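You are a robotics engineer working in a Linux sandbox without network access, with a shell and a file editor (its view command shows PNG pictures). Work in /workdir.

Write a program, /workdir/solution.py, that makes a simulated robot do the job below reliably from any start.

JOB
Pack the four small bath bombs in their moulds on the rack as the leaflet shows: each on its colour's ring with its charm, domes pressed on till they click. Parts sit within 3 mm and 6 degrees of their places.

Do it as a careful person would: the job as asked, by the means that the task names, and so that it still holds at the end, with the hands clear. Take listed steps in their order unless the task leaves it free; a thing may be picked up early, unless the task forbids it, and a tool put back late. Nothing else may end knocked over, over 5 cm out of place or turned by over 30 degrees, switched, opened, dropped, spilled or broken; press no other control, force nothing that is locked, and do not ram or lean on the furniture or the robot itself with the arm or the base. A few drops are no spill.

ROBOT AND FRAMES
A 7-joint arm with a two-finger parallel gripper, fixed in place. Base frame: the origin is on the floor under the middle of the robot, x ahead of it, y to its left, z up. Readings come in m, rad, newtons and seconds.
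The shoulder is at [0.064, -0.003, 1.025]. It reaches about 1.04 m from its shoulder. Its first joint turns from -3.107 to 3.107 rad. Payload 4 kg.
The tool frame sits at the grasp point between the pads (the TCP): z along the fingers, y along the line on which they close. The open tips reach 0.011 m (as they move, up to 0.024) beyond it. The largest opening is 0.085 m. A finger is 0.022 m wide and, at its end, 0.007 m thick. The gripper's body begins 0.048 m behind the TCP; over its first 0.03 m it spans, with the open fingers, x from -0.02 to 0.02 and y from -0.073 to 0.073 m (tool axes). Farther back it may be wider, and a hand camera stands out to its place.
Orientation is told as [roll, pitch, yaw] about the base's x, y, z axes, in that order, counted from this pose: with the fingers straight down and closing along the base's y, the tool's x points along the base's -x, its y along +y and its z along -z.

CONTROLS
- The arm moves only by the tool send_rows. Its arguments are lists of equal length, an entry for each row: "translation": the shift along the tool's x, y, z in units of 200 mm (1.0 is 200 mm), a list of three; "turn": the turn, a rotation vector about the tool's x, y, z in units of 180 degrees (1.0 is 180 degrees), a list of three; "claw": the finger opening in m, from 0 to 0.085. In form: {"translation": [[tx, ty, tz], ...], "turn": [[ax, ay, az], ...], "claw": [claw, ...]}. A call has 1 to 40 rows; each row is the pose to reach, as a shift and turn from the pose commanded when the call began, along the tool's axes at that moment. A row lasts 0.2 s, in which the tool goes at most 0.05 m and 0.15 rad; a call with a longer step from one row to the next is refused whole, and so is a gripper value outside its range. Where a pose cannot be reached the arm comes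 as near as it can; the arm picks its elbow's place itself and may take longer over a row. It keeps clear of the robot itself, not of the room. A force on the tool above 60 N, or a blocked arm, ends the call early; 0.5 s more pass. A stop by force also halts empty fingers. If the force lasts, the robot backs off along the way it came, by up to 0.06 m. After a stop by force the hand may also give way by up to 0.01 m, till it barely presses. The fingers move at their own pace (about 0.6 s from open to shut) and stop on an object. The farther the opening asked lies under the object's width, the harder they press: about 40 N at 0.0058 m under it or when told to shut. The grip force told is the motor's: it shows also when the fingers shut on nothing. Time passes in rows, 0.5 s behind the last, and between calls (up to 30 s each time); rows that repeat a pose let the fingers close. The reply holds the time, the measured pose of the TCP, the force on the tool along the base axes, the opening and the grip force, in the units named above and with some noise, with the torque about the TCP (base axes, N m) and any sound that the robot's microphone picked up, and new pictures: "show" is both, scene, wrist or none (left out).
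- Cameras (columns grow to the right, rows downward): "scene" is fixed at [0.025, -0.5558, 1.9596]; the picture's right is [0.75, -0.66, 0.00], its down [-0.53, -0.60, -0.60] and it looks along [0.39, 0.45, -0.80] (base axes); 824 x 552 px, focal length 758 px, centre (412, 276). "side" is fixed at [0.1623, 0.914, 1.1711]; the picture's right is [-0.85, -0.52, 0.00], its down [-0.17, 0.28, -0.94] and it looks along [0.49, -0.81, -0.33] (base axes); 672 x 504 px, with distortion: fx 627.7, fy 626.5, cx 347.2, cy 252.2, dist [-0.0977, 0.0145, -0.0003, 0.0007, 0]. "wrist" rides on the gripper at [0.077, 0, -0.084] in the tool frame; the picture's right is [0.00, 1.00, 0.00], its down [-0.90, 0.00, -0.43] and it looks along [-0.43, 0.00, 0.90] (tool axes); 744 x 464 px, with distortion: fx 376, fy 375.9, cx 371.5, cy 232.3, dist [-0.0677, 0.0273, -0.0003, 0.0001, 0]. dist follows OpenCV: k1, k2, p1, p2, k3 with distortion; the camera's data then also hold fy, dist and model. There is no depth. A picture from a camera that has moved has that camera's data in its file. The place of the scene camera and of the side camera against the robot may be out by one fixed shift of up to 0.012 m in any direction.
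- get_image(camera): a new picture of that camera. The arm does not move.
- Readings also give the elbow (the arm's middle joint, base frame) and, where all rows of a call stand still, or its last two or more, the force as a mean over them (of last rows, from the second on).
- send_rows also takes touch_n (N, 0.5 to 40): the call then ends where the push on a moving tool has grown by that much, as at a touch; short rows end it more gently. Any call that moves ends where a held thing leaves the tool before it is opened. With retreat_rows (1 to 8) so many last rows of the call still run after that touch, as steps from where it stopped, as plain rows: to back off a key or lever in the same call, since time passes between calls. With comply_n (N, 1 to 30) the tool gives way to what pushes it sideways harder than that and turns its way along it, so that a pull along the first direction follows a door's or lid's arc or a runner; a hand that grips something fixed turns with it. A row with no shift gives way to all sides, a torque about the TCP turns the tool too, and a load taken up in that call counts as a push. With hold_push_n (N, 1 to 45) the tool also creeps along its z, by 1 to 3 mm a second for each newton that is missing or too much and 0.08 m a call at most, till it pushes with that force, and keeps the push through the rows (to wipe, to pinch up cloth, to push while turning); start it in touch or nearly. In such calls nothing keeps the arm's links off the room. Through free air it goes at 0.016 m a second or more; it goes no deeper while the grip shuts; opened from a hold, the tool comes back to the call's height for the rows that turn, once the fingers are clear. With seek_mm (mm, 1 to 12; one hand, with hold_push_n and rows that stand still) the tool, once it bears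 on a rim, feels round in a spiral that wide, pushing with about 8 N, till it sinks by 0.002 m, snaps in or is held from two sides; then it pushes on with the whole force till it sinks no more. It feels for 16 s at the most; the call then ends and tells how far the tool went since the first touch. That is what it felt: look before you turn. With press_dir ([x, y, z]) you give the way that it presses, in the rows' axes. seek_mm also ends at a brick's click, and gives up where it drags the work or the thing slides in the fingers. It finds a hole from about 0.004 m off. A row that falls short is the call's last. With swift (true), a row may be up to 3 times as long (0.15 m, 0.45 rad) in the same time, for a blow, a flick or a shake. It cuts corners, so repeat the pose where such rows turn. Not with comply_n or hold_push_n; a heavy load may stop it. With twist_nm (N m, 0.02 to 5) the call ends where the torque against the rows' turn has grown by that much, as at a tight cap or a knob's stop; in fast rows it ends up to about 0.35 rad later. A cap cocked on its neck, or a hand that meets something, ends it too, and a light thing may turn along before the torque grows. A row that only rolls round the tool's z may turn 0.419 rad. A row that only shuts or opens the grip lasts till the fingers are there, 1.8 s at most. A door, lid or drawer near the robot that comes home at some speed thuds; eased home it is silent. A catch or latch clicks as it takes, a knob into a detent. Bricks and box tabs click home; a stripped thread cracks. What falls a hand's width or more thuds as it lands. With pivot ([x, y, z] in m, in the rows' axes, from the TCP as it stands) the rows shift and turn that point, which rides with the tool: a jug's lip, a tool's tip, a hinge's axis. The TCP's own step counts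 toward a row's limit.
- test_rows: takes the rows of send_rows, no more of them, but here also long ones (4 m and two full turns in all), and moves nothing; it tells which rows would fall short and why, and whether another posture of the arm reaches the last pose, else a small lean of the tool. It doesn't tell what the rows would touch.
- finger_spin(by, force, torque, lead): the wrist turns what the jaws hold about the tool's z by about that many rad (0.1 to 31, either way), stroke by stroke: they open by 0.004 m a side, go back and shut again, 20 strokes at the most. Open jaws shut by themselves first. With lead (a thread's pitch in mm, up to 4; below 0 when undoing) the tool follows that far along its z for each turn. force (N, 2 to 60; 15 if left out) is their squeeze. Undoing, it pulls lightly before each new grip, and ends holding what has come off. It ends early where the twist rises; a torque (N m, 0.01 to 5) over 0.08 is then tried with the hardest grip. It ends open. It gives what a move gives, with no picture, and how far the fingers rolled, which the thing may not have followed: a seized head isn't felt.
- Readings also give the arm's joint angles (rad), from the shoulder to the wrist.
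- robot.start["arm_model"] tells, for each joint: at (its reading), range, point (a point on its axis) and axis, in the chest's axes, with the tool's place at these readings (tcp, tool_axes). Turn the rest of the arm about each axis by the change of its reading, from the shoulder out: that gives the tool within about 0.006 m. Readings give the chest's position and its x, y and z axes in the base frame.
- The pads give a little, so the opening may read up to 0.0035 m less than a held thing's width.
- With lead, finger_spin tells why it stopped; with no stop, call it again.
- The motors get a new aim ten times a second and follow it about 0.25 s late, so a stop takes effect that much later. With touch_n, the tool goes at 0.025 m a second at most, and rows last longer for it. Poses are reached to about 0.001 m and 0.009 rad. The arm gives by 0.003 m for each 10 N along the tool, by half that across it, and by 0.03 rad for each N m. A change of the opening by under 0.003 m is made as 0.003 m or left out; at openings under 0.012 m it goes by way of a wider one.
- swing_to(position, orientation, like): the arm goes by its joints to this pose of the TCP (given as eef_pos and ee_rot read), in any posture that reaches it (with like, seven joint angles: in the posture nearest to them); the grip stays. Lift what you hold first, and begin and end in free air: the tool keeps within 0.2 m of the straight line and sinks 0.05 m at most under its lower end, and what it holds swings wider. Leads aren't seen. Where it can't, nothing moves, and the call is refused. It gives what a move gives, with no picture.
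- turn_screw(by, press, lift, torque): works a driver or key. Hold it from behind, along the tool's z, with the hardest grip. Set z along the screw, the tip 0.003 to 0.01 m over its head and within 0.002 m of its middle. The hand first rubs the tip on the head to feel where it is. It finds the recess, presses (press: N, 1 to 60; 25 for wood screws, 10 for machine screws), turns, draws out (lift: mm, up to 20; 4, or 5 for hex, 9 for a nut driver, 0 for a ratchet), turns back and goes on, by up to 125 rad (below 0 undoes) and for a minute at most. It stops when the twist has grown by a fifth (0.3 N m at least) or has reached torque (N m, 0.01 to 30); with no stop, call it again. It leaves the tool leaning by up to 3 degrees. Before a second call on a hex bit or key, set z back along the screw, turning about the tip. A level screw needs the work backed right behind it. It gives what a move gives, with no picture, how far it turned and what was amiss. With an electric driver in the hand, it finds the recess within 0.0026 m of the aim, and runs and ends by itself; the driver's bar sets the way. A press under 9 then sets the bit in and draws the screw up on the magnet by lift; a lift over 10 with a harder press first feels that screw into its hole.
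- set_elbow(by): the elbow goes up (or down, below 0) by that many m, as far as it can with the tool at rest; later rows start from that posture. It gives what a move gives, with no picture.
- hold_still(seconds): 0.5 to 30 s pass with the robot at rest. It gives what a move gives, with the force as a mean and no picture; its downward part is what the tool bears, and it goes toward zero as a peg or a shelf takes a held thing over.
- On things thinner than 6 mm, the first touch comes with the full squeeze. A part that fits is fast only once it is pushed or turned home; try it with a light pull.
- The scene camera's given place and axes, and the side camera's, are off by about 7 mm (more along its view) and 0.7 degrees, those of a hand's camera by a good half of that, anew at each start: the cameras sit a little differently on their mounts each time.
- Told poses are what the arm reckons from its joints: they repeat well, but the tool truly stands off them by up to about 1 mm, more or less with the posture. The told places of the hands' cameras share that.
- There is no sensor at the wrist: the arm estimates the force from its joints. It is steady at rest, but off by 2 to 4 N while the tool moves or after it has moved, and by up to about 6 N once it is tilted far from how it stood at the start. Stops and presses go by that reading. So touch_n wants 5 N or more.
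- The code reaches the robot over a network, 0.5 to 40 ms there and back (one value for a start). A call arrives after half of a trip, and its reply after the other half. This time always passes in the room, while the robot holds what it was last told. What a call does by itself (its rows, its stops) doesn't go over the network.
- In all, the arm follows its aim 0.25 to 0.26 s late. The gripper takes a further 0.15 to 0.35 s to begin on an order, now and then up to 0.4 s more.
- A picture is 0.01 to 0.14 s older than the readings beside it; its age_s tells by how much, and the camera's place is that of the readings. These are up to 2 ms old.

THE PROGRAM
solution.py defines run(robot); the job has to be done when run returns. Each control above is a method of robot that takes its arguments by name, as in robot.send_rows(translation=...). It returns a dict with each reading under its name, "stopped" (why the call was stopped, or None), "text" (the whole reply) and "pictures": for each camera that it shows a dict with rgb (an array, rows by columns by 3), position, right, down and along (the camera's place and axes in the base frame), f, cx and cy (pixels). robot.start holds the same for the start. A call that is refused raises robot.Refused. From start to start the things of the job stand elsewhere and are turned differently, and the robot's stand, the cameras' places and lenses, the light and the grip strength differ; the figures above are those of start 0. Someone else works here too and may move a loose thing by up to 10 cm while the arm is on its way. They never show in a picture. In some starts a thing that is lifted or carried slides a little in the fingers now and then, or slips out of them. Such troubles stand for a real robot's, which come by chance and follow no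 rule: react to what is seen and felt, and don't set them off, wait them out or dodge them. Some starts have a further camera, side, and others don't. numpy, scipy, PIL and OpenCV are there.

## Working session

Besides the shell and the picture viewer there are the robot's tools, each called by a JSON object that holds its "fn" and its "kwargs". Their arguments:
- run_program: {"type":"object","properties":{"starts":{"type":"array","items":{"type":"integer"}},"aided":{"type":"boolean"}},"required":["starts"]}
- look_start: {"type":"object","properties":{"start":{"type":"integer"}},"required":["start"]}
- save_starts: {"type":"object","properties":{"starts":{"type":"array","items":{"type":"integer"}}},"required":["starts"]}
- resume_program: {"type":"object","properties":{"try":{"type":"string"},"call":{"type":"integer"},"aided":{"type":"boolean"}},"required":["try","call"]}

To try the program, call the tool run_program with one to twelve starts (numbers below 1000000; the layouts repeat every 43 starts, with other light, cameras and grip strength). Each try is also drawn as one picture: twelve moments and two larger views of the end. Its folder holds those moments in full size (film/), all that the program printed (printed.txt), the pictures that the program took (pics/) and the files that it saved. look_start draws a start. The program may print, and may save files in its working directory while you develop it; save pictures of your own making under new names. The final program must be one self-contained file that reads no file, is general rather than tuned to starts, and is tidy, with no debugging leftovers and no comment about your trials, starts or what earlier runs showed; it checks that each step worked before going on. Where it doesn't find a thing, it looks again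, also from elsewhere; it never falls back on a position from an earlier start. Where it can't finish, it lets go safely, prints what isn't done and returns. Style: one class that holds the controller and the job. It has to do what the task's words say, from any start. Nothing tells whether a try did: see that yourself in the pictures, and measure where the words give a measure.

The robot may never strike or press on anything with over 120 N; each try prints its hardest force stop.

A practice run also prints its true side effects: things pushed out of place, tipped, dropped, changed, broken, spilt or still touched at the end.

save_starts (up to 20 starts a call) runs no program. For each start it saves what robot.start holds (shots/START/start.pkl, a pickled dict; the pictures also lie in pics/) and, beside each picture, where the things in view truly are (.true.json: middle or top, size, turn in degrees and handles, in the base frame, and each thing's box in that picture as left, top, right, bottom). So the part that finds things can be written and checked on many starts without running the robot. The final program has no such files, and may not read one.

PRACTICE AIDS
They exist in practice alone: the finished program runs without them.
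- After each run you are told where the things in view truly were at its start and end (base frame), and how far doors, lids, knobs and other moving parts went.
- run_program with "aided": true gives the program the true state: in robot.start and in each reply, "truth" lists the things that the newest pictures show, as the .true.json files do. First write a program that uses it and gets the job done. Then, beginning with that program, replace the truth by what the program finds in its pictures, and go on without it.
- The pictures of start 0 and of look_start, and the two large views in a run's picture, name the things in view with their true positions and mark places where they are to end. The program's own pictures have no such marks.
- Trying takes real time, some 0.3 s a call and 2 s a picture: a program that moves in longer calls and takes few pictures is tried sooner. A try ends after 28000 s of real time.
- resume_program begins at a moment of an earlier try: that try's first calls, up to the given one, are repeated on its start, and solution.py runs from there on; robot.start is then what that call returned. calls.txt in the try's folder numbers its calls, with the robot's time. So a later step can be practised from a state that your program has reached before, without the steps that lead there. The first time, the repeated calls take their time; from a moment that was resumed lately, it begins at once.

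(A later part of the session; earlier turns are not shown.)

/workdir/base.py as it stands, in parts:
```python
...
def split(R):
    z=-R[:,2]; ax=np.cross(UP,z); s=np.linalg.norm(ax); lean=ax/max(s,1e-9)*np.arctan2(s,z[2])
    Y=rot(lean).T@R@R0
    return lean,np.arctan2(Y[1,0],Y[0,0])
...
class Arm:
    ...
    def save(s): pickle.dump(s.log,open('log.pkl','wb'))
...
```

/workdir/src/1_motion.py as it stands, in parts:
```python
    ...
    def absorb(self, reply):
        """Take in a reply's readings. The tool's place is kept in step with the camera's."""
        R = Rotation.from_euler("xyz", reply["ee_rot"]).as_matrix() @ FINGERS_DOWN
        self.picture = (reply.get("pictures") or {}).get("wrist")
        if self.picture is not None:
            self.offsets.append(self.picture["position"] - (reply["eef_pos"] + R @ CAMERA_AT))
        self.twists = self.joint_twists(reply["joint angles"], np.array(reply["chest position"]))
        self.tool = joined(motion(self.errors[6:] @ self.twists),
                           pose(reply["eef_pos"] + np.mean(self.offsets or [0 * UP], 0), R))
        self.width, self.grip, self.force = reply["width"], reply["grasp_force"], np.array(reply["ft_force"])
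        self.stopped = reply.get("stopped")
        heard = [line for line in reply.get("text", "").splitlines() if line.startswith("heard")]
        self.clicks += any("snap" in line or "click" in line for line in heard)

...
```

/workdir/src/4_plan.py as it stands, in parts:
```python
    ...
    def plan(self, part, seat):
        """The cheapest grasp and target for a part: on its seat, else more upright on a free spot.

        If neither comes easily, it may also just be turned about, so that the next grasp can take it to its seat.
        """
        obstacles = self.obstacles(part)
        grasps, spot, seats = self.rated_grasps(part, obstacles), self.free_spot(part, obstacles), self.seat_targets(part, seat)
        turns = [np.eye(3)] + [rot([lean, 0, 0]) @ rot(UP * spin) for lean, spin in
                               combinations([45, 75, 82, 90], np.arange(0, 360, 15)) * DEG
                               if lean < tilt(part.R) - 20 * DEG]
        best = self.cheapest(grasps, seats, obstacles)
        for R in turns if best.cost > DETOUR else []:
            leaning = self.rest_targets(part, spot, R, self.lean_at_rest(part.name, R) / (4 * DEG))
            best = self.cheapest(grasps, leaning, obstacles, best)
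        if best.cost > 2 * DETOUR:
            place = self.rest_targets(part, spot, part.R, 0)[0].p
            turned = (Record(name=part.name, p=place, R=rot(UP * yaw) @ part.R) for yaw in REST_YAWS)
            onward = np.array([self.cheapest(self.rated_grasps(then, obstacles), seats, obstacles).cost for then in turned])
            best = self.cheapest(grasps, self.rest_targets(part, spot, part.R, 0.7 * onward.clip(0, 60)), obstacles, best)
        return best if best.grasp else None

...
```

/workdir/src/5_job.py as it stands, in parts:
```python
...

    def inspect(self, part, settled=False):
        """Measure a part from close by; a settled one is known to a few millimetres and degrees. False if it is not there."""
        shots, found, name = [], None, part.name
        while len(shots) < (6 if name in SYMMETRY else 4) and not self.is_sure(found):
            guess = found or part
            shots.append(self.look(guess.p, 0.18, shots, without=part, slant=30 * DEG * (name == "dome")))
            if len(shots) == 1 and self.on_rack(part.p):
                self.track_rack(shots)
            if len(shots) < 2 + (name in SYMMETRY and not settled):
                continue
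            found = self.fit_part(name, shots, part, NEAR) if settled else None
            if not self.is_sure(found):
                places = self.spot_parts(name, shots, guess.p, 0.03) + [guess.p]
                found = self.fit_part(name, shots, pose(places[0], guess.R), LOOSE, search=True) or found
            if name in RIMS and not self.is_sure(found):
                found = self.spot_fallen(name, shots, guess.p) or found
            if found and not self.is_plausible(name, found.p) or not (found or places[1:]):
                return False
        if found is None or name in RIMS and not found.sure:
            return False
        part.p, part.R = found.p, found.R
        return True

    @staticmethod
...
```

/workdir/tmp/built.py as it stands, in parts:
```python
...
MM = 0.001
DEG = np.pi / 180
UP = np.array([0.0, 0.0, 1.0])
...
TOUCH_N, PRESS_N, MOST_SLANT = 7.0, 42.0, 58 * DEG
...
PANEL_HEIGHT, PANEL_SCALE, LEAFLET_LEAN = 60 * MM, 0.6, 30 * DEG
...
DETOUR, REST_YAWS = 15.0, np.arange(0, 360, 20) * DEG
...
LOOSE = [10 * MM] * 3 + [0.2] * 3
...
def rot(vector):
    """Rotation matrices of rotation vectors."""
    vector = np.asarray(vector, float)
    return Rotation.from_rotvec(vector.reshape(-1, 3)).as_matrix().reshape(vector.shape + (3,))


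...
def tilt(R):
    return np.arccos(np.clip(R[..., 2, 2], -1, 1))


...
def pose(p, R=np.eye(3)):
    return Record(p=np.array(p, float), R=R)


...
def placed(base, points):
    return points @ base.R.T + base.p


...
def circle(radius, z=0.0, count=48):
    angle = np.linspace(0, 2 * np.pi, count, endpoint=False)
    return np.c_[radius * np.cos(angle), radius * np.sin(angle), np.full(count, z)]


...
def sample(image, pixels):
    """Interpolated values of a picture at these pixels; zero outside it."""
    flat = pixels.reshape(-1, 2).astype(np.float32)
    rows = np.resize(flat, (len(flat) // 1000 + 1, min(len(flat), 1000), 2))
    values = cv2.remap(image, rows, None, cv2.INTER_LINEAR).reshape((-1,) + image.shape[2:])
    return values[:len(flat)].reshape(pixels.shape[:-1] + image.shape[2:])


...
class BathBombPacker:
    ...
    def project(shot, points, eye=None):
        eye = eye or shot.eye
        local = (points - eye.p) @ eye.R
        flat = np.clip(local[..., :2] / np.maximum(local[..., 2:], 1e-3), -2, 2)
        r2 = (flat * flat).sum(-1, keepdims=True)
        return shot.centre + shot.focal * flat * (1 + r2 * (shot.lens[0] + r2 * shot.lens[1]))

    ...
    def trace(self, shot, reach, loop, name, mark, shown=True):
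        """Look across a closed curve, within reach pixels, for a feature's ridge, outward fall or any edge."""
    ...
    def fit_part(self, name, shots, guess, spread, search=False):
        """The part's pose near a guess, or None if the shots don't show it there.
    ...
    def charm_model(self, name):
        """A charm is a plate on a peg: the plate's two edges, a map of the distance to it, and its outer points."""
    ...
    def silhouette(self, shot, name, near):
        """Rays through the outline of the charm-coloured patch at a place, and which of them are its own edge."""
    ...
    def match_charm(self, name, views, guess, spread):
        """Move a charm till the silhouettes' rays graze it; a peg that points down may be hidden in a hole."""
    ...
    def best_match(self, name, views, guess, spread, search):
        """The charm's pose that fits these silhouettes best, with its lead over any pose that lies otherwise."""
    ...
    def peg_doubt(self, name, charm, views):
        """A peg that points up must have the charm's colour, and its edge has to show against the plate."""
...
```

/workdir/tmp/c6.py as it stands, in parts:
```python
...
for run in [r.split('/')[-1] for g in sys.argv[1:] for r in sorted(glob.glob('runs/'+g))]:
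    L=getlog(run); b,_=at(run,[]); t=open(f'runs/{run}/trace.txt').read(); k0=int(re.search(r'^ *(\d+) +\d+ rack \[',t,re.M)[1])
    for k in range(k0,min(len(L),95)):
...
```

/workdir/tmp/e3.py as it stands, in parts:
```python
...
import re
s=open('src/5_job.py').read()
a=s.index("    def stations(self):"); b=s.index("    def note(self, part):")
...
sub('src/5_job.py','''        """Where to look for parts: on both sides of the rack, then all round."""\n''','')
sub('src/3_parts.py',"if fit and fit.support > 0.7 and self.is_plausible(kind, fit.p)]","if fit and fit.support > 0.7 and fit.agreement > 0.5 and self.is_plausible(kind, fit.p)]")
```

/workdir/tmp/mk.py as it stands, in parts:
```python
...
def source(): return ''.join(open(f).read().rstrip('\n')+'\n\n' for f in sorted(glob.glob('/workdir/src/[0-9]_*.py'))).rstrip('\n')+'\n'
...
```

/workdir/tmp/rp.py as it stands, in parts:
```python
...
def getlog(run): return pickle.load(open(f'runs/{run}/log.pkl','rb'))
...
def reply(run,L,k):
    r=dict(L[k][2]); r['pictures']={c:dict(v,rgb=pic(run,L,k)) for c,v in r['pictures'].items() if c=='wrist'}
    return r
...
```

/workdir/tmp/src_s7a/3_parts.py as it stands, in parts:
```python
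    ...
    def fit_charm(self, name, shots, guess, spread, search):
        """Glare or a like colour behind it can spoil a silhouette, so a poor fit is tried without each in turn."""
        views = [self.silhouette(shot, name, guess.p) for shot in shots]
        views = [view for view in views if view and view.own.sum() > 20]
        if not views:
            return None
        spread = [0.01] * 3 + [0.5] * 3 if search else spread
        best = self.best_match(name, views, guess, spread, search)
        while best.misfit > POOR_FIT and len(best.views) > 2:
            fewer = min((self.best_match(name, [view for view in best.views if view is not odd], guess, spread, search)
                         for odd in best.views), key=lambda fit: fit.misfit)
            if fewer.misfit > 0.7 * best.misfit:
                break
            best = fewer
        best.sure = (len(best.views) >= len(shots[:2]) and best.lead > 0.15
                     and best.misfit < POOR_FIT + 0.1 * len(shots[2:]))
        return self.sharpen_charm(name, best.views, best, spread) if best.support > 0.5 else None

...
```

{"fn": "run_program", "kwargs": {"starts": [48,56,69,72,53,83], "aided": true}}

```text
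start 48: the program ran to its end; ended at 1081 s after 468 calls; force stops 0; side effects: none; picture: runs/029_start48/film.png
truly, at the start (base frame, m): mould rack middle [0.605, 0.05, 0.749], turned -90.0 degrees; mould cup middle [0.519, -0.11, 0.758], turned -90.0 degrees; small pink bath ball middle [0.543, 0.276, 0.767], turned -92.0 degrees; red heart charm middle [0.516, 0.508, 0.748], turned 0.0 degrees; mould cup middle [0.519, -0.197, 0.758], turned -90.0 degrees; small yellow bath ball middle [0.548, 0.424, 0.767], turned -92.0 degrees; purple flower charm middle [0.477, 0.282, 0.756], turned -92.0 degrees; mould cup middle [0.519, -0.284, 0.758], turned -90.0 degrees; small green bath ball middle [0.54, 0.202, 0.767], turned -92.0 degrees; orange star charm middle [0.483, 0.418, 0.756], turned -92.0 degrees; mould cup middle [0.519, -0.371, 0.758], turned -90.0 degrees; small blue bath ball middle [0.546, 0.35, 0.767], turned -92.0 degrees; teal fish charm middle [0.472, 0.182, 0.755], turned 111.0 degrees; mould dome middle [0.605, -0.11, 0.769], turned -90.0 degrees; mould dome middle [0.605, -0.197, 0.769], turned -90.0 degrees; mould dome middle [0.605, -0.284, 0.769], turned -90.0 degrees
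truly, at the end (base frame, m): mould rack middle [0.605, 0.05, 0.749], turned -90.0 degrees; mould cup middle [0.649, 0.093, 0.765], turned 151.0 degrees; small pink bath ball middle [0.648, 0.093, 0.782], turned 29.0 degrees; red heart charm middle [0.647, 0.094, 0.806], turned -90.0 degrees; mould cup middle [0.649, 0.007, 0.765], turned 180.0 degrees; small yellow bath ball middle [0.649, 0.006, 0.782], turned 28.0 degrees; purple flower charm middle [0.649, 0.006, 0.806], turned 89.0 degrees; mould cup middle [0.563, 0.093, 0.765], turned -179.0 degrees; small green bath ball middle [0.563, 0.093, 0.782], turned -137.0 degrees; orange star charm middle [0.565, 0.093, 0.806], turned -89.0 degrees; mould cup middle [0.563, 0.007, 0.765], turned 180.0 degrees; small blue bath ball middle [0.564, 0.007, 0.782], turned 103.0 degrees; teal fish charm middle [0.564, 0.006, 0.806], turned -89.0 degrees; mould dome middle [0.649, 0.093, 0.797], turned 134.0 degrees; mould dome middle [0.649, 0.007, 0.797], turned 16.0 degrees; mould dome middle [0.563, 0.093, 0.797], turned 29.0 degrees
All four bath bombs are packed.
EVENTS
196   437   plan cost 54.9 w 24.8 spare 14.0 lean 43->45 seated False lift 3.0 cpu 50.5
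199   477   at grasp False None none heart [516.8,507.0,747.8] t177.7 y-13 | err [0.8,-1.0,-0.2] t180 y0
200   478   ! pick failed heart
218   522   set down False [1.6,0.7,8.8]
222   527   set down False [1.0,0.9,8.5]
226   533   set down False [0.9,-0.2,8.9]
232   540   set down False [1.1,0.2,8.5]
236   546   set down False [1.0,0.2,8.6]
241   552   set down False [0.7,0.8,8.5]
255   584   plan cost 52.9 w 22.5 spare 14.0 lean 53->38 seated False lift 0 cpu 56.4
271   651   plan cost 37.3 w 24.8 spare 14.0 lean 30->15 seated False lift 3.0 cpu 15.0
369   879   misplacement flower 0.93 [0.3,-0.5,0.1] 8.6
packed 16 calls 469 pics 148 time 1081.4

start 56: the program ran to its end; ended at 1028 s after 444 calls; force stops 0; side effects: none; picture: runs/029_start56/film.png
truly, at the start (base frame, m): mould rack middle [0.604, -0.094, 0.749], turned -90.0 degrees; mould cup middle [0.532, -0.251, 0.758], turned -92.0 degrees; small pink bath ball middle [0.561, 0.123, 0.767], turned -90.0 degrees; red heart charm middle [0.493, 0.359, 0.748], turned -6.0 degrees; mould cup middle [0.528, -0.338, 0.758], turned -92.0 degrees; small yellow bath ball middle [0.561, 0.271, 0.767], turned -90.0 degrees; purple flower charm middle [0.475, 0.178, 0.759], turned -54.0 degrees; mould cup middle [0.525, -0.424, 0.758], turned -92.0 degrees; small green bath ball middle [0.561, 0.049, 0.767], turned -90.0 degrees; orange star charm middle [0.496, 0.262, 0.756], turned -90.0 degrees; mould cup middle [0.497, -0.51, 0.758], turned -15.0 degrees; small blue bath ball middle [0.561, 0.197, 0.767], turned -90.0 degrees; teal fish charm middle [0.495, 0.058, 0.756], turned -90.0 degrees; mould dome middle [0.61, -0.246, 0.769], turned -103.0 degrees; mould dome middle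 [0.614, -0.341, 0.769], turned -92.0 degrees; mould dome middle [0.61, -0.428, 0.769], turned -92.0 degrees
truly, at the end (base frame, m): mould rack middle [0.604, -0.094, 0.749], turned -90.0 degrees; mould cup middle [0.648, -0.051, 0.765], turned 178.0 degrees; small pink bath ball middle [0.647, -0.052, 0.782], turned -104.0 degrees; red heart charm middle [0.647, -0.052, 0.806], turned -91.0 degrees; mould cup middle [0.648, -0.137, 0.765], turned -178.0 degrees; small yellow bath ball middle [0.648, -0.137, 0.782], turned 171.0 degrees; purple flower charm middle [0.648, -0.137, 0.806], turned -28.0 degrees; mould cup middle [0.561, -0.051, 0.765], turned 173.0 degrees; small green bath ball middle [0.562, -0.051, 0.782], turned -91.0 degrees; orange star charm middle [0.561, -0.051, 0.806], turned 125.0 degrees; mould cup middle [0.561, -0.137, 0.765], turned -105.0 degrees; small blue bath ball middle [0.562, -0.138, 0.782], turned -106.0 degrees; teal fish charm middle [0.562, -0.139, 0.806], turned -91.0 degrees; mould dome middle [0.648, -0.051, 0.797], turned 137.0 degrees; mould dome middle [0.648, -0.137, 0.797], turned 41.0 degrees; mould dome middle [0.561, -0.051, 0.797], turned 82.0 degrees
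All four bath bombs are packed.
EVENTS
137   299   plan cost 47.4 w 46.0 spare 14.0 lean 58->46 seated False lift 0 cpu 6.0
153   346   plan cost 43.1 w 46.0 spare 14.0 lean 46->39 seated False lift 0 cpu 5.6
230   525   plan cost 51.9 w 22.5 spare 14.0 lean 52->38 seated False lift 0 cpu 59.4
246   590   plan cost 36.9 w 24.8 spare 14.0 lean 23->22 seated False lift 3.0 cpu 16.5
packed 16 calls 445 pics 137 time 1027.5

start 69: the program ran to its end; ended at 932 s after 414 calls; force stops 0; side effects: none; picture: runs/029_start69/film.png
truly, at the start (base frame, m): mould rack middle [0.705, 0.0, 0.749], turned -90.0 degrees; mould cup middle [0.626, -0.156, 0.758], turned -90.0 degrees; small pink bath ball middle [0.654, 0.223, 0.767], turned -90.0 degrees; red heart charm middle [0.587, 0.294, 0.756], turned -90.0 degrees; mould cup middle [0.626, -0.243, 0.758], turned -90.0 degrees; small yellow bath ball middle [0.653, 0.371, 0.767], turned -90.0 degrees; purple flower charm middle [0.597, 0.409, 0.759], turned -9.0 degrees; mould cup middle [0.626, -0.33, 0.758], turned -90.0 degrees; small green bath ball middle [0.655, 0.149, 0.767], turned -90.0 degrees; orange star charm middle [0.589, 0.362, 0.756], turned -90.0 degrees; mould cup middle [0.609, -0.411, 0.758], turned -112.0 degrees; small blue bath ball middle [0.654, 0.297, 0.767], turned -90.0 degrees; teal fish charm middle [0.623, 0.227, 0.752], turned -85.0 degrees; mould dome middle [0.712, -0.156, 0.769], turned -90.0 degrees; mould dome middle [0.712, -0.243, 0.769], turned -90.0 degrees; mould dome middle [0.712, -0.33, 0.769], turned -90.0 degrees
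truly, at the end (base frame, m): mould rack middle [0.705, 0.0, 0.749], turned -90.0 degrees; mould cup middle [0.749, 0.043, 0.765], turned -180.0 degrees; small pink bath ball middle [0.749, 0.043, 0.782], turned 105.0 degrees; red heart charm middle [0.749, 0.043, 0.806], turned -90.0 degrees; mould cup middle [0.749, -0.043, 0.765], turned 180.0 degrees; small yellow bath ball middle [0.749, -0.043, 0.782], turned -150.0 degrees; purple flower charm middle [0.749, -0.042, 0.806], turned 90.0 degrees; mould cup middle [0.663, 0.043, 0.765], turned 179.0 degrees; small green bath ball middle [0.662, 0.043, 0.782], turned -165.0 degrees; orange star charm middle [0.663, 0.043, 0.806], turned -89.0 degrees; mould cup middle [0.663, -0.043, 0.765], turned 158.0 degrees; small blue bath ball middle [0.663, -0.043, 0.782], turned 105.0 degrees; teal fish charm middle [0.664, -0.042, 0.806], turned -90.0 degrees; mould dome middle [0.749, 0.043, 0.797], turned 135.0 degrees; mould dome middle [0.749, -0.043, 0.797], turned -15.0 degrees; mould dome middle [0.663, 0.043, 0.797], turned 165.0 degrees
All four bath bombs are packed.
EVENTS
259   560 stock [628.6,259.0,739.7] tray [628.4,259.1,749.7]
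265   574   plan cost 32.8 w 25.3 spare 14.0 lean 6->6 seated False lift 0 cpu 15.6
296   666   misplacement fish 10.24 [0.0,-0.3,-0.4] 61.5
packed 16 calls 415 pics 128 time 932.4

start 72: the program ran to its end; ended at 931 s after 400 calls; force stops 0; side effects: none; picture: runs/029_start72/film.png
truly, at the start (base frame, m): mould rack middle [0.555, -0.1, 0.749], turned -90.0 degrees; mould cup middle [0.461, -0.252, 0.758], turned -91.0 degrees; small pink bath ball middle [0.511, 0.123, 0.767], turned -90.0 degrees; red heart charm middle [0.426, 0.072, 0.759], turned -103.0 degrees; mould cup middle [0.46, -0.339, 0.758], turned -91.0 degrees; small yellow bath ball middle [0.511, 0.271, 0.767], turned -90.0 degrees; purple flower charm middle [0.445, 0.126, 0.756], turned -90.0 degrees; mould cup middle [0.458, -0.426, 0.758], turned -91.0 degrees; small green bath ball middle [0.511, 0.049, 0.767], turned -90.0 degrees; orange star charm middle [0.425, 0.263, 0.759], turned 140.0 degrees; mould cup middle [0.457, -0.513, 0.758], turned -91.0 degrees; small blue bath ball middle [0.511, 0.197, 0.767], turned -90.0 degrees; teal fish charm middle [0.45, 0.294, 0.752], turned -2.0 degrees; mould dome middle [0.547, -0.254, 0.769], turned -91.0 degrees; mould dome middle [0.546, -0.341, 0.769], turned -91.0 degrees; mould dome middle [0.544, -0.428, 0.769], turned -91.0 degrees
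truly, at the end (base frame, m): mould rack middle [0.555, -0.1, 0.749], turned -90.0 degrees; mould cup middle [0.599, -0.143, 0.765], turned 180.0 degrees; small pink bath ball middle [0.599, -0.057, 0.782], turned 30.0 degrees; red heart charm middle [0.598, -0.057, 0.806], turned -89.0 degrees; mould cup middle [0.599, -0.057, 0.765], turned 180.0 degrees; small yellow bath ball middle [0.599, -0.143, 0.782], turned 105.0 degrees; purple flower charm middle [0.599, -0.143, 0.806], turned 89.0 degrees; mould cup middle [0.512, -0.143, 0.765], turned 179.0 degrees; small green bath ball middle [0.513, -0.056, 0.782], turned 30.0 degrees; orange star charm middle [0.514, -0.056, 0.806], turned -91.0 degrees; mould cup middle [0.513, -0.057, 0.765], turned -121.0 degrees; small blue bath ball middle [0.512, -0.143, 0.782], turned 30.0 degrees; teal fish charm middle [0.512, -0.143, 0.806], turned -90.0 degrees; mould dome middle [0.599, -0.143, 0.797], turned 104.0 degrees; mould dome middle [0.598, -0.057, 0.797], turned -45.0 degrees; mould dome middle [0.512, -0.143, 0.797], turned -106.0 degrees
All four bath bombs are packed.
EVENTS
 93   226   home
245   602 stock [484.1,161.4,739.6] tray [484.0,160.3,749.6]
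266   648   misplacement fish 17.8 [0.6,-1.0,-0.5] 106.8
packed 16 calls 401 pics 125 time 930.8

start 53: the program ran to its end; ended at 847 s after 395 calls; force stops 0; side effects: none; picture: runs/029_start53/film.png
truly, at the start (base frame, m): mould rack middle [0.663, 0.1, 0.749], turned -93.0 degrees; mould cup middle [0.569, -0.06, 0.758], turned -90.0 degrees; small pink bath ball middle [0.611, 0.323, 0.767], turned -90.0 degrees; red heart charm middle [0.545, 0.394, 0.756], turned -90.0 degrees; mould cup middle [0.569, -0.147, 0.758], turned -90.0 degrees; small yellow bath ball middle [0.611, 0.471, 0.767], turned -90.0 degrees; purple flower charm middle [0.521, 0.231, 0.759], turned -174.0 degrees; mould cup middle [0.581, -0.235, 0.758], turned 92.0 degrees; small green bath ball middle [0.611, 0.249, 0.767], turned -90.0 degrees; orange star charm middle [0.543, 0.493, 0.753], turned 83.0 degrees; mould cup middle [0.569, -0.321, 0.758], turned -90.0 degrees; small blue bath ball middle [0.611, 0.397, 0.767], turned -90.0 degrees; teal fish charm middle [0.521, 0.283, 0.759], turned 179.0 degrees; mould dome middle [0.655, -0.06, 0.769], turned -90.0 degrees; mould dome middle [0.655, -0.147, 0.769], turned -90.0 degrees; mould dome middle [0.655, -0.234, 0.769], turned -90.0 degrees
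truly, at the end (base frame, m): mould rack middle [0.663, 0.1, 0.749], turned -93.0 degrees; mould cup middle [0.709, 0.141, 0.765], turned 159.0 degrees; small pink bath ball middle [0.709, 0.141, 0.782], turned 102.0 degrees; red heart charm middle [0.709, 0.141, 0.806], turned -92.0 degrees; mould cup middle [0.705, 0.055, 0.765], turned 176.0 degrees; small yellow bath ball middle [0.704, 0.055, 0.782], turned -112.0 degrees; purple flower charm middle [0.704, 0.055, 0.806], turned -93.0 degrees; mould cup middle [0.624, 0.146, 0.765], turned -1.0 degrees; small green bath ball middle [0.624, 0.146, 0.782], turned 102.0 degrees; orange star charm middle [0.623, 0.145, 0.806], turned 123.0 degrees; mould cup middle [0.619, 0.06, 0.765], turned -179.0 degrees; small blue bath ball middle [0.618, 0.06, 0.782], turned 27.0 degrees; teal fish charm middle [0.619, 0.061, 0.806], turned -94.0 degrees; mould dome middle [0.709, 0.141, 0.797], turned 25.0 degrees; mould dome middle [0.705, 0.055, 0.797], turned -33.0 degrees; mould dome middle [0.624, 0.146, 0.797], turned 12.0 degrees
All four bath bombs are packed.
EVENTS
197   440 stock [584.6,359.9,739.3] tray [584.7,360.2,749.3]
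281   623   misplacement fish 1.22 [-0.7,0.1,0.2] 7.3
packed 16 calls 396 pics 123 time 847.5

start 83: the program ran to its end; ended at 901 s after 408 calls; force stops 0; side effects: none; picture: runs/029_start83/film.png
truly, at the start (base frame, m): mould rack middle [0.61, -0.05, 0.749], turned -93.0 degrees; mould cup middle [0.545, -0.206, 0.758], turned -89.0 degrees; small pink bath ball middle [0.56, 0.19, 0.767], turned -89.0 degrees; red heart charm middle [0.476, 0.213, 0.758], turned -151.0 degrees; mould cup middle [0.546, -0.293, 0.758], turned -89.0 degrees; small yellow bath ball middle [0.559, 0.338, 0.767], turned -89.0 degrees; purple flower charm middle [0.477, 0.143, 0.758], turned 137.0 degrees; mould cup middle [0.547, -0.38, 0.758], turned -89.0 degrees; small green bath ball middle [0.561, 0.116, 0.767], turned -89.0 degrees; orange star charm middle [0.48, 0.358, 0.754], turned 152.0 degrees; mould cup middle [0.537, -0.469, 0.758], turned -6.0 degrees; small blue bath ball middle [0.56, 0.264, 0.767], turned -89.0 degrees; teal fish charm middle [0.471, 0.098, 0.759], turned -164.0 degrees; mould dome middle [0.631, -0.205, 0.769], turned -89.0 degrees; mould dome middle [0.624, -0.295, 0.769], turned 4.0 degrees; mould dome middle [0.633, -0.379, 0.769], turned -89.0 degrees
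truly, at the end (base frame, m): mould rack middle [0.61, -0.05, 0.749], turned -93.0 degrees; mould cup middle [0.655, -0.009, 0.765], turned 151.0 degrees; small pink bath ball middle [0.655, -0.009, 0.782], turned 29.0 degrees; red heart charm middle [0.655, -0.008, 0.806], turned -92.0 degrees; mould cup middle [0.651, -0.094, 0.765], turned 178.0 degrees; small yellow bath ball middle [0.651, -0.094, 0.782], turned 29.0 degrees; purple flower charm middle [0.651, -0.094, 0.806], turned -153.0 degrees; mould cup middle [0.569, -0.005, 0.765], turned 179.0 degrees; small green bath ball middle [0.57, -0.006, 0.782], turned 28.0 degrees; orange star charm middle [0.571, -0.004, 0.806], turned -21.0 degrees; mould cup middle [0.565, -0.091, 0.765], turned -98.0 degrees; small blue bath ball middle [0.565, -0.091, 0.782], turned 30.0 degrees; teal fish charm middle [0.565, -0.091, 0.806], turned -90.0 degrees; mould dome middle [0.655, -0.009, 0.797], turned -91.0 degrees; mould dome middle [0.651, -0.094, 0.797], turned -163.0 degrees; mould dome middle [0.569, -0.005, 0.797], turned 25.0 degrees
All four bath bombs are packed.
EVENTS
145   318   ! stopped stopped in row 4: the held thing left the tool; the commanded pose is 
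145   318   ! lost yellow ball [558.5,338.4,866.0]
213   470   at grasp False None none heart [475.1,214.0,758.2] t10.2 y-151 | err [-0.9,1.0,0.2] t10 y-151
214   472   ! pick failed heart
223   493   at grasp False None none heart [475.3,213.6,757.1] t10.2 y-151 | err [-0.7,0.6,-0.9] t10 y-151
224   495   ! pick failed heart
packed 16 calls 409 pics 127 time 900.7
```

```bash
cd /workdir; grep -v "guarded free" runs/029_start48/trace.txt | sed -n '/BRING charm pink/,/BRING charm yellow/p' | cut -c1-170; echo; grep -v "guarded free" runs/029_start56/trace.txt | grep -n -B8 -A22 "cost 47.4" | cut -c1-170
```

```text
190   422 BRING charm pink
196   437   inspect True 3 heart [516.8,507.0,747.8] t177.7 y-13 | err [0.8,-1.0,-0.2] t180 y0 misfit=0.80 support=0.79 lead=0.25 sure=1.00 n3
196   437   plan cost 54.9 w 24.8 spare 14.0 lean 43->45 seated False lift 3.0 cpu 50.5
199   477   at grasp False None none heart [516.8,507.0,747.8] t177.7 y-13 | err [0.8,-1.0,-0.2] t180 y0
200   478   ! pick failed heart
210   504   inspect True 5 heart [518.0,505.9,744.8] t58.7 y-177 | err [2.0,-2.1,-3.2] t180 y0 misfit=0.66 support=0.88 lead=0.19 sure=1.00 n2
210   504   plan cost 18.0 w 22.6 spare 14.0 lean 36->23 seated True lift 0.0 cpu 0.4
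213   511   at grasp True [-1.6,1.2,-0.7] misfit=1.38 support=0.63 lead=1.00 sure=0.00 n1 heart [518.0,505.9,744.8] t58.7 y-177 | err [2.0,-2.1,-3.2] t180 y0
214   513     claw 17.1 21.6 19.9
216   518   in hand [0.0,0.0,0.0] 0.0 none heart [649.1,92.3,832.0] t0.3 y120 | err [1.1,0.3,-4.0] t121 y-46
218   522     guarded TOUCH [1.6,0.6,10.3] [0.  1.9 2. ]
218   522   set down False [1.6,0.7,8.8]
220   524   in hand [0.0,0.0,0.0] 0.0 none heart [647.5,92.4,830.7] t0.5 y120 | err [0.5,0.4,-3.3] t122 y-46
222   527     guarded TOUCH [1.0,0.9,9.9] [0.1 1.2 2.7]
222   527   set down False [1.0,0.9,8.5]
224   530   in hand [0.0,0.0,0.0] 0.0 none heart [647.4,92.3,831.4] t0.1 y120 | err [0.4,0.3,-3.6] t121 y-46
226   533     guarded TOUCH [0.9,-0.2,10.3] [0.7 1.1 1.9]
226   533   set down False [0.9,-0.2,8.9]
228   535   in hand [0.0,0.0,0.0] 0.0 none heart [648.7,93.4,830.7] t0.4 y120 | err [0.7,0.4,-3.3] t122 y-47
232   540     guarded TOUCH [1.0,0.0,9.9] [ 0.9 -0.5  2.6]
232   540   set down False [1.1,0.2,8.5]
234   543   in hand [0.0,0.0,0.0] 0.0 misfit=2.06 support=0.51 lead=1.00 sure=0.00 n1 heart [647.8,93.0,831.2] t0.6 y120 | err [0.8,1.0,-3.8] t122 y-47
236   546     guarded TOUCH [0.9,0.1,9.9] [1.  1.5 0.5]
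236   546   set down False [1.0,0.2,8.6]
238   548   in hand [0.0,0.0,0.0] 0.0 none heart [648.1,92.3,831.2] t0.3 y119 | err [1.1,0.3,-3.8] t122 y-47
241   552     guarded TOUCH [0.7,0.6,9.9] [-0.1  1.4  1.1]
241   552   set down False [0.7,0.8,8.5]
243   558   in hand [0.0,0.0,0.0] 0.0 misfit=1.89 support=0.52 lead=1.00 sure=0.00 n1 heart [518.4,505.3,768.3] t58.9 y-177 | err [2.4,-2.7,-2.7] t180 y0
245   562   set down True [-0.4,0.0,0.2]
246   563     claw 31.6 31.3 0.0
255   584   inspect True 4 heart [516.9,507.3,748.1] t179.5 y102 | err [0.9,-0.7,0.1] t180 y0 misfit=0.66 support=0.85 lead=0.66 sure=1.00 n4
255   584   plan cost 52.9 w 22.5 spare 14.0 lean 53->38 seated False lift 0 cpu 56.4
258   622   at grasp True [0.4,-0.5,0.2] misfit=0.41 support=0.98 lead=1.00 sure=1.00 n1 heart [516.9,507.3,748.1] t179.5 y102 | err [0.9,-0.7,0.1] t180 y0
259   624     claw 17.0 23.2 32.3
261   631   in hand [0.0,0.0,0.0] 0.0 misfit=1.59 support=0.55 lead=1.00 sure=0.00 n1 heart [533.2,214.5,783.1] t90.0 y-60 | err [1.2,0.5,-0.9] t89 y-119
263   635   set down True [0.3,0.2,0.7]
264   636     claw 32.2 32.1 0.1
271   651   inspect True 3 heart [542.8,228.5,752.8] t89.9 y-120 | err [0.8,-0.5,-2.2] t90 y-119 misfit=0.63 support=0.90 lead=0.35 sure=1.00 n3
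271   651   plan cost 37.3 w 24.8 spare 14.0 lean 30->15 seated False lift 3.0 cpu 15.0
274   674   at grasp True [-0.7,0.3,0.1] misfit=0.33 support=0.91 lead=1.00 sure=1.00 n1 heart [542.8,228.5,752.8] t89.9 y-120 | err [0.8,-0.5,-2.2] t90 y-119
275   676     claw 19.3 24.8 24.6
277   681   in hand [0.4,-0.0,0.1] 0.7 misfit=0.75 support=0.85 lead=1.00 sure=1.00 n1 heart [533.7,213.6,777.7] t44.2 y180 | err [0.7,-1.4,-1.3] t45 y-178
281   686   set down True [-1.0,-0.7,1.4]
282   688     claw 33.8 33.5 0.0
291   705   inspect True 4 heart [533.1,214.9,750.5] t43.3 y-178 | err [1.1,-1.1,-1.5] t44 y-178 misfit=0.53 support=0.94 lead=0.51 sure=1.00 n4
291   705   plan cost 6.7 w 24.8 spare 14.0 lean 28->15 seated True lift 0.0 cpu 1.6
294   714   at grasp True [0.1,0.0,0.0] misfit=0.93 support=0.78 lead=1.00 sure=0.00 n1 heart [533.1,214.9,750.5] t43.3 y-178 | err [1.1,-1.1,-1.5] t44 y-178
295   716     claw 19.3 24.8 24.6
297   721   in hand [0.0,0.0,0.0] 0.0 none heart [649.2,93.4,831.6] t0.1 y-90 | err [3.2,-0.6,-1.4] t1 y-90
299   725   set down True [0.2,0.4,-0.5]
300   726     claw 33.8 33.5 0.1
305   737   inspect True 2 heart [648.8,93.3,805.3] t1.3 y-90 | err [1.8,-0.7,-0.7] t0 y-90 misfit=0.39 support=0.95 lead=1.00 sure=1.00 n2
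305   737   misplacement heart 0.27 [-0.3,0.8,0.0] 1.3
305   737 BRING charm yellow

81-121   264     claw 40.5 45.1 16.7
82-123   267   in hand [0.0,-0.1,0.3] 0.0 support=0.76 sure=1.00 n0 pink ball [646.2,-51.1,836.1] t0.2 | err [-0.8,-0.1,0.1] t1
83-125   272   set down True [0.4,-0.5,0.5]
84-126   274     claw 55.0 55.2 0.0
85-131   286   inspect True 2 pink ball [647.5,-51.1,782.1] t1.1 | err [-0.5,-0.1,0.1] t0 support=0.85 sure=1.00 n0
86-131   286   misplacement pink ball 0.33 [0.9,0.0,0.5] 1.1
87-131   286 BRING ball yellow
88-137   299   inspect True 3 yellow ball [541.2,249.5,768.1] t177.2 | err [0.2,0.5,1.1] t0 support=0.66 sure=1.00 n0
89:137   299   plan cost 47.4 w 46.0 spare 14.0 lean 58->46 seated False lift 0 cpu 6.0
90-140   317   at grasp True [-0.5,-0.3,-0.5] support=0.88 sure=1.00 n0 yellow ball [541.2,249.5,768.1] t177.2 | err [0.2,0.5,1.1] t0
91-141   319     claw 40.5 44.9 19.0
92-143   325   in hand [-0.9,-0.0,0.6] 0.0 support=0.97 sure=1.00 n0 yellow ball [552.8,109.8,823.8] t75.2 | err [-0.2,1.8,-0.2] t103
93-145   330   set down True [0.5,-0.2,-0.3]
94-146   332     claw 55.0 54.8 0.0
95-153   346   inspect True 3 yellow ball [551.0,108.3,766.6] t158.5 | err [-0.0,1.3,0.6] t97 support=0.69 sure=1.00 n0
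96-153   346   plan cost 43.1 w 46.0 spare 14.0 lean 46->39 seated False lift 0 cpu 5.6
97-156   364   at grasp True [-0.6,-1.2,0.5] support=0.60 sure=0.00 n0 yellow ball [551.0,108.3,766.6] t158.5 | err [-0.0,1.3,0.6] t97
98-157   366     claw 40.5 46.0 16.6
99-159   374   in hand [0.0,0.0,0.0] 0.0 none yellow ball [553.1,110.7,823.6] t75.1 | err [0.1,0.7,0.6] t18
100-162   380   set down True [-0.0,0.6,1.4]
101-163   382     claw 55.0 54.8 0.0
102-168   392   inspect True 2 yellow ball [545.9,115.1,767.0] t0.2 | err [-0.1,0.1,-0.0] t0 support=0.87 sure=1.00 n0
103-168   392   plan cost 2.8 w 46.0 spare 14.0 lean 0->0 seated True lift 0.0 cpu 0.4
104-171   401   at grasp True [-0.0,0.0,-0.0] support=0.93 sure=1.00 n0 yellow ball [545.9,115.1,767.0] t0.2 | err [-0.1,0.1,-0.0] t0
105-172   403     claw 40.5 45.1 19.2
106-175   413   in hand [0.3,-0.3,0.2] 0.0 support=0.94 sure=1.00 n0 yellow ball [645.9,-137.1,837.7] t0.3 | err [-0.1,-0.1,0.7] t0
107-177   418   set down True [1.0,0.0,0.4]
108-178   420     claw 55.0 55.2 0.0
109-183   429   inspect True 2 yellow ball [647.9,-136.9,781.6] t0.3 | err [-0.1,0.1,-0.4] t0 support=0.78 sure=1.00 n0
110-183   429   misplacement yellow ball 0.54 [1.6,0.1,0.1] 0.3
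111-183   429 BRING ball green
```

```bash
cd /workdir; cat > tmp/b9.py <<'E'
from tmp.t11 import *
def crops(b,S,p,k=4,h=60):
    ims=[]
    for s in S:
        u,v=b.project(s,p).astype(int); im=np.pad(s.raw,((200,200),(200,200),(0,0)))[v+200-h:v+200+h,u+200-h:u+200+h]
        ims.append(cv2.resize(im,None,fx=k,fy=k,interpolation=cv2.INTER_CUBIC))
    return np.hstack(ims)
if __name__=='__main__':
    rows=[]
    for ks,p in (([133,135,137],[541.2,249.5,768.1]),([149,151,153],[551,108.3,766.6])):
        b,S=at('029_start56',ks); print(b.white); rows.append(crops(b,S,np.array(p)/1e3,3,70))
    Image.fromarray(np.vstack(rows)).save('tmp/a.png')
E
python -m tmp.b9
```

```text
[200. 193. 184.]
[200. 193. 184.]
```

View /workdir/tmp/a.png

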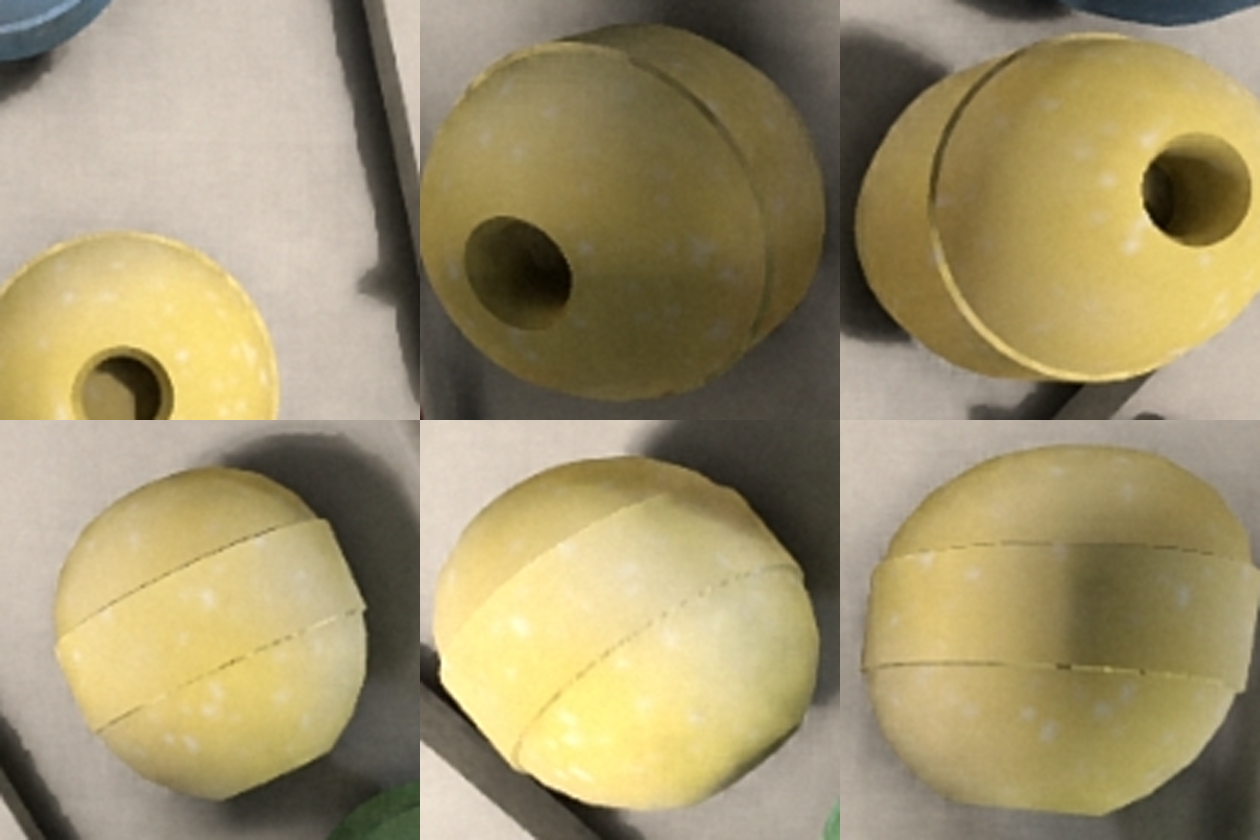

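```bash
cd /workdir; cat > tmp/b10.py <<'E'
from tmp.b9 import *
def sil(b,S,p,name='heart',k=3,h=55):
    out=[]
    for s in S:
        v=b.silhouette(s,name,p); u,w=b.project(s,p).astype(int)
        im=cv2.resize(np.pad(s.raw,((200,200),(200,200),(0,0)))[w+200-h:w+200+h,u+200-h:u+200+h],None,fx=k,fy=k,interpolation=cv2.INTER_CUBIC)
        if v:
            for q in v.pixels: cv2.circle(im,((q-[u-h,w-h]+.5)*k).astype(int),1,(0,255,255),-1)
        out.append(im)
    return out
if __name__=='__main__':
    ims=[]
    for run,ks,p in (('029_start48',[192,194,196,199,202,204,206,208,210,213],[516,508,748]),('029_start48',[297],[646,94,833]),('029_start83',[210,213,223],[476,213,758]),('029_start48',[294],[532,216,752])):
        b,S=at(run,ks); ims+=sil(b,S,np.array(p)/1e3)
    Image.fromarray(np.vstack([np.hstack(ims[i:i+5]) for i in (0,5,10)])).save('tmp/a.png')
E
python -m tmp.b10
```

```text
(no output)
```

View /workdir/tmp/a.png

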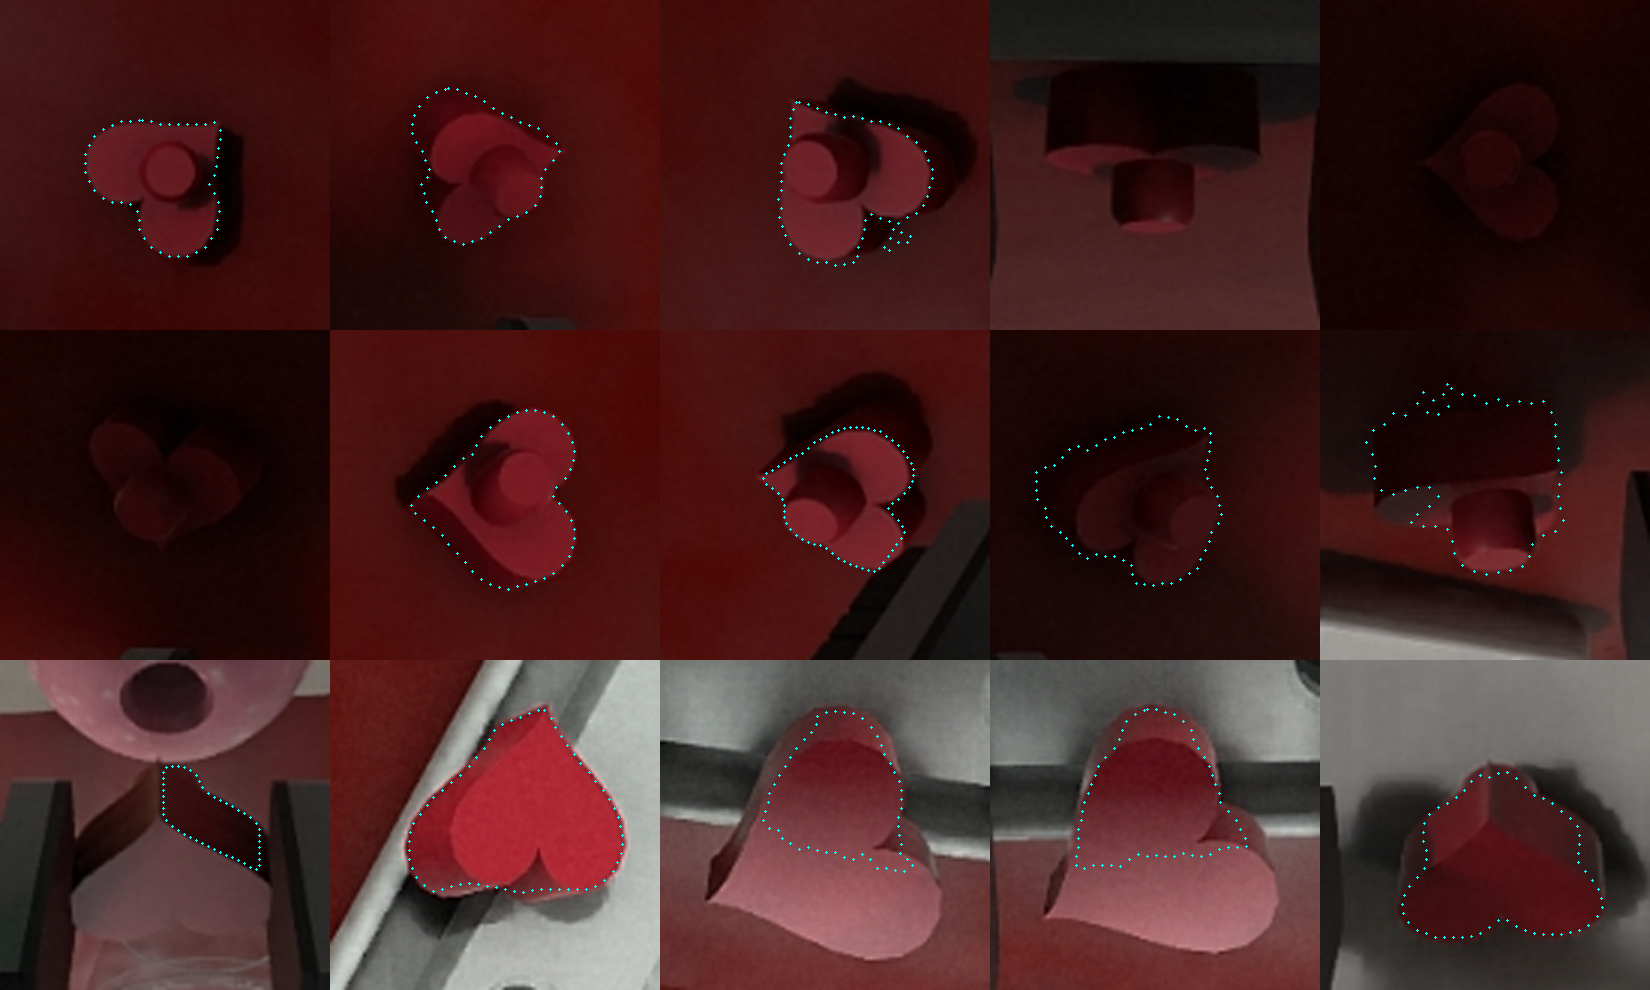

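```bash
cd /workdir; cat > tmp/b11.py <<'E'
from tmp.b9 import *
import itertools
b,S=at('029_start48',[202,204,206,208,210]); name='heart'
true=pose([.5168,.507,.7478],rot([0,np.pi,0])); 
_,S0=at('029_start48',[192,194,196]); f=b.fit_part(name,S0,true,LOOSE,True); true=pose(f.p,f.R); print(f.misfit,f.lead,tilt(f.R)/DEG)
V=[b.silhouette(s,name,true.p) for s in S]; print([v and int(v.own.sum()) for v in V]); V=[v for v in V if v]
sp=[.01]*3+[.5]*3
def desc(m,views):
    sunk=b.table-placed(m,b.charm_model(name).corners)[:,2].min()
    return f't{tilt(m.R)/DEG:.0f} p{np.round(m.p*1e3,1)} misfit {m.misfit:.2f} sunk {sunk*1e3:.1f} doubt {b.peg_doubt(name,m,views):.2f}'
for c in ((0,1,2),(0,1),(0,2),(1,2)):
    v=[V[i] for i in c]; print(c,'true:',desc(b.match_charm(name,v,true,sp),v)); m=b.best_match(name,v,true,sp,True); print('      best:',desc(m,v),'lead',round(m.lead,2))
E
python -m tmp.b11
```

```text
0.8590178010075958 0.07419816439856974 177.66442352222393
[None, None, 52, 59, 60]
(0, 1, 2) true: t178 p[516.4 507.1 748.5] misfit 1.22 sunk -1.1 doubt -0.05
      best: t178 p[516.4 507.1 748.5] misfit 1.17 sunk -1.1 doubt -0.05 lead 0.38
(0, 1) true: t179 p[516.7 507.  748.6] misfit 0.98 sunk -1.3 doubt -0.06
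      best: t57 p[518.1 506.4 745.2] misfit 0.84 sunk 1.6 doubt 0.00 lead 0.07
(0, 2) true: t176 p[516.5 507.2 748.1] misfit 0.82 sunk -0.4 doubt -0.09
      best: t174 p[516.3 507.4 748.1] misfit 0.71 sunk -0.3 doubt -0.09 lead 0.7
(1, 2) true: t173 p[515.  507.2 749.1] misfit 1.40 sunk -0.9 doubt 0.05
      best: t164 p[514.2 508.  748.7] misfit 1.29 sunk 0.5 doubt 0.12 lead 0.15
```

```bash
cd /workdir; python - <<'E'
from tmp.ed import sub
sub('src/3_parts.py','''        best.sure = (len(best.views) >= len(shots[:2]) and best.lead > 0.15
''','''        best.sure = (len(best.views) >= len(shots[:2]) and best.lead > 0.15 + 0.1 * (len(views) - len(best.views))
''')
sub('src/4_plan.py','if best.cost > 2 * DETOUR:','if best.cost > 2 * DETOUR and tilt(part.R) < 2 * MOST_SLANT:')
sub('src/5_job.py','''    def inspect(self, part, settled=False):
        """Measure a part from close by; a settled one is known to a few millimetres and degrees. False if it is not there."""
''','''    def inspect(self, part, settled=False, again=2):
        """Measure a part from close by; a settled one is known to a few millimetres. False if it is not there.

        A part that turns up elsewhere may have been moved between two shots, so it is measured again.
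        """
''')
sub('src/5_job.py','''        part.p, part.R = found.p, found.R
        return True
''','''        moved = np.linalg.norm((found.p - part.p)[:2]) > 12 * MM
        part.p, part.R = found.p, found.R
        return self.inspect(part, again=again - 1) if moved and again else True
''')
E
awk 'length>120{print FILENAME": "FNR": "length}' src/*.py; python - <<'E'
import re
from tmp.mk import source
s=source()
names=set(re.findall(r'\b[A-Z][A-Z_]+\b',s))|set(re.findall(r'def (\w+)',s))
print([n for n in names if len(re.findall(r'\b'+n+r'\b',s))<2])
E
python -m pyflakes --version; python -m pycodestyle --version
```

```text
src/0_head.py: 72: 124
src/1_motion.py: 31: 124
src/1_motion.py: 117: 132
src/1_motion.py: 175: 125
src/1_motion.py: 186: 124
src/3_parts.py: 45: 124
src/3_parts.py: 70: 124
src/3_parts.py: 110: 124
src/4_plan.py: 4: 126
src/4_plan.py: 123: 122
src/4_plan.py: 175: 128
src/4_plan.py: 186: 124
src/4_plan.py: 187: 122
src/4_plan.py: 196: 124
src/4_plan.py: 201: 131
src/4_plan.py: 215: 131
src/5_job.py: 52: 121
src/5_job.py: 225: 123
src/5_job.py: 275: 122
src/5_job.py: 300: 124
src/5_job.py: 339: 121
src/5_job.py: 355: 126
src/5_job.py: 396: 122
src/5_job.py: 417: 121
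['MORPH_ELLIPSE', 'INTER_LINEAR', 'TCP', 'DIST_MASK_PRECISE', 'MORPH_OPEN', 'MORPH_TOPHAT', 'RING_INNER', '__init__']
python3.13: No module named pyflakes
python3.13: No module named pycodestyle
```

```bash
cd /workdir; python - <<'E'
from tmp.t11 import *
import glob,re
ims=[]
for run in sorted(glob.glob('runs/02[579]_*'))[:18]:
    run=run.split('/')[-1]; L=getlog(run); t=open(f'runs/{run}/trace.txt').read()
    m=re.search(r'leaflet (\[[^\]]*\])',t)
    b,_=at(run,[]); ks=[k for k in range(1,8) if 'wrist' in (L[k][2].get('pictures') or {})]
    c=L[0][2]['pictures']['scene']; im=np.array(Image.open(sorted(glob.glob(f'runs/{run}/pics/*_scene.png'))[0]).convert('RGB'))
    lf=pose(np.array(eval(m[1]))/1e3,rot(UP*-90*DEG)@rot([90*DEG-LEAFLET_LEAN,0,0]))
    s=dev(b,reply(run,L,ks[0]))
    X,Y=np.meshgrid(np.linspace(-.16,.1,260),np.linspace(.12,-.08,200)); P=placed(lf,np.stack([X,Y,0*X],-1))
    ims.append(sample(s.raw,b.project(s,P)))
Image.fromarray(np.vstack([np.hstack(ims[i:i+6]) for i in (0,6,12)])).save('tmp/a.png')
E
```

```text
Traceback (most recent call last):
  File "<stdin>", line 9, in <module>
TypeError: 'NoneType' object is not subscriptable
```

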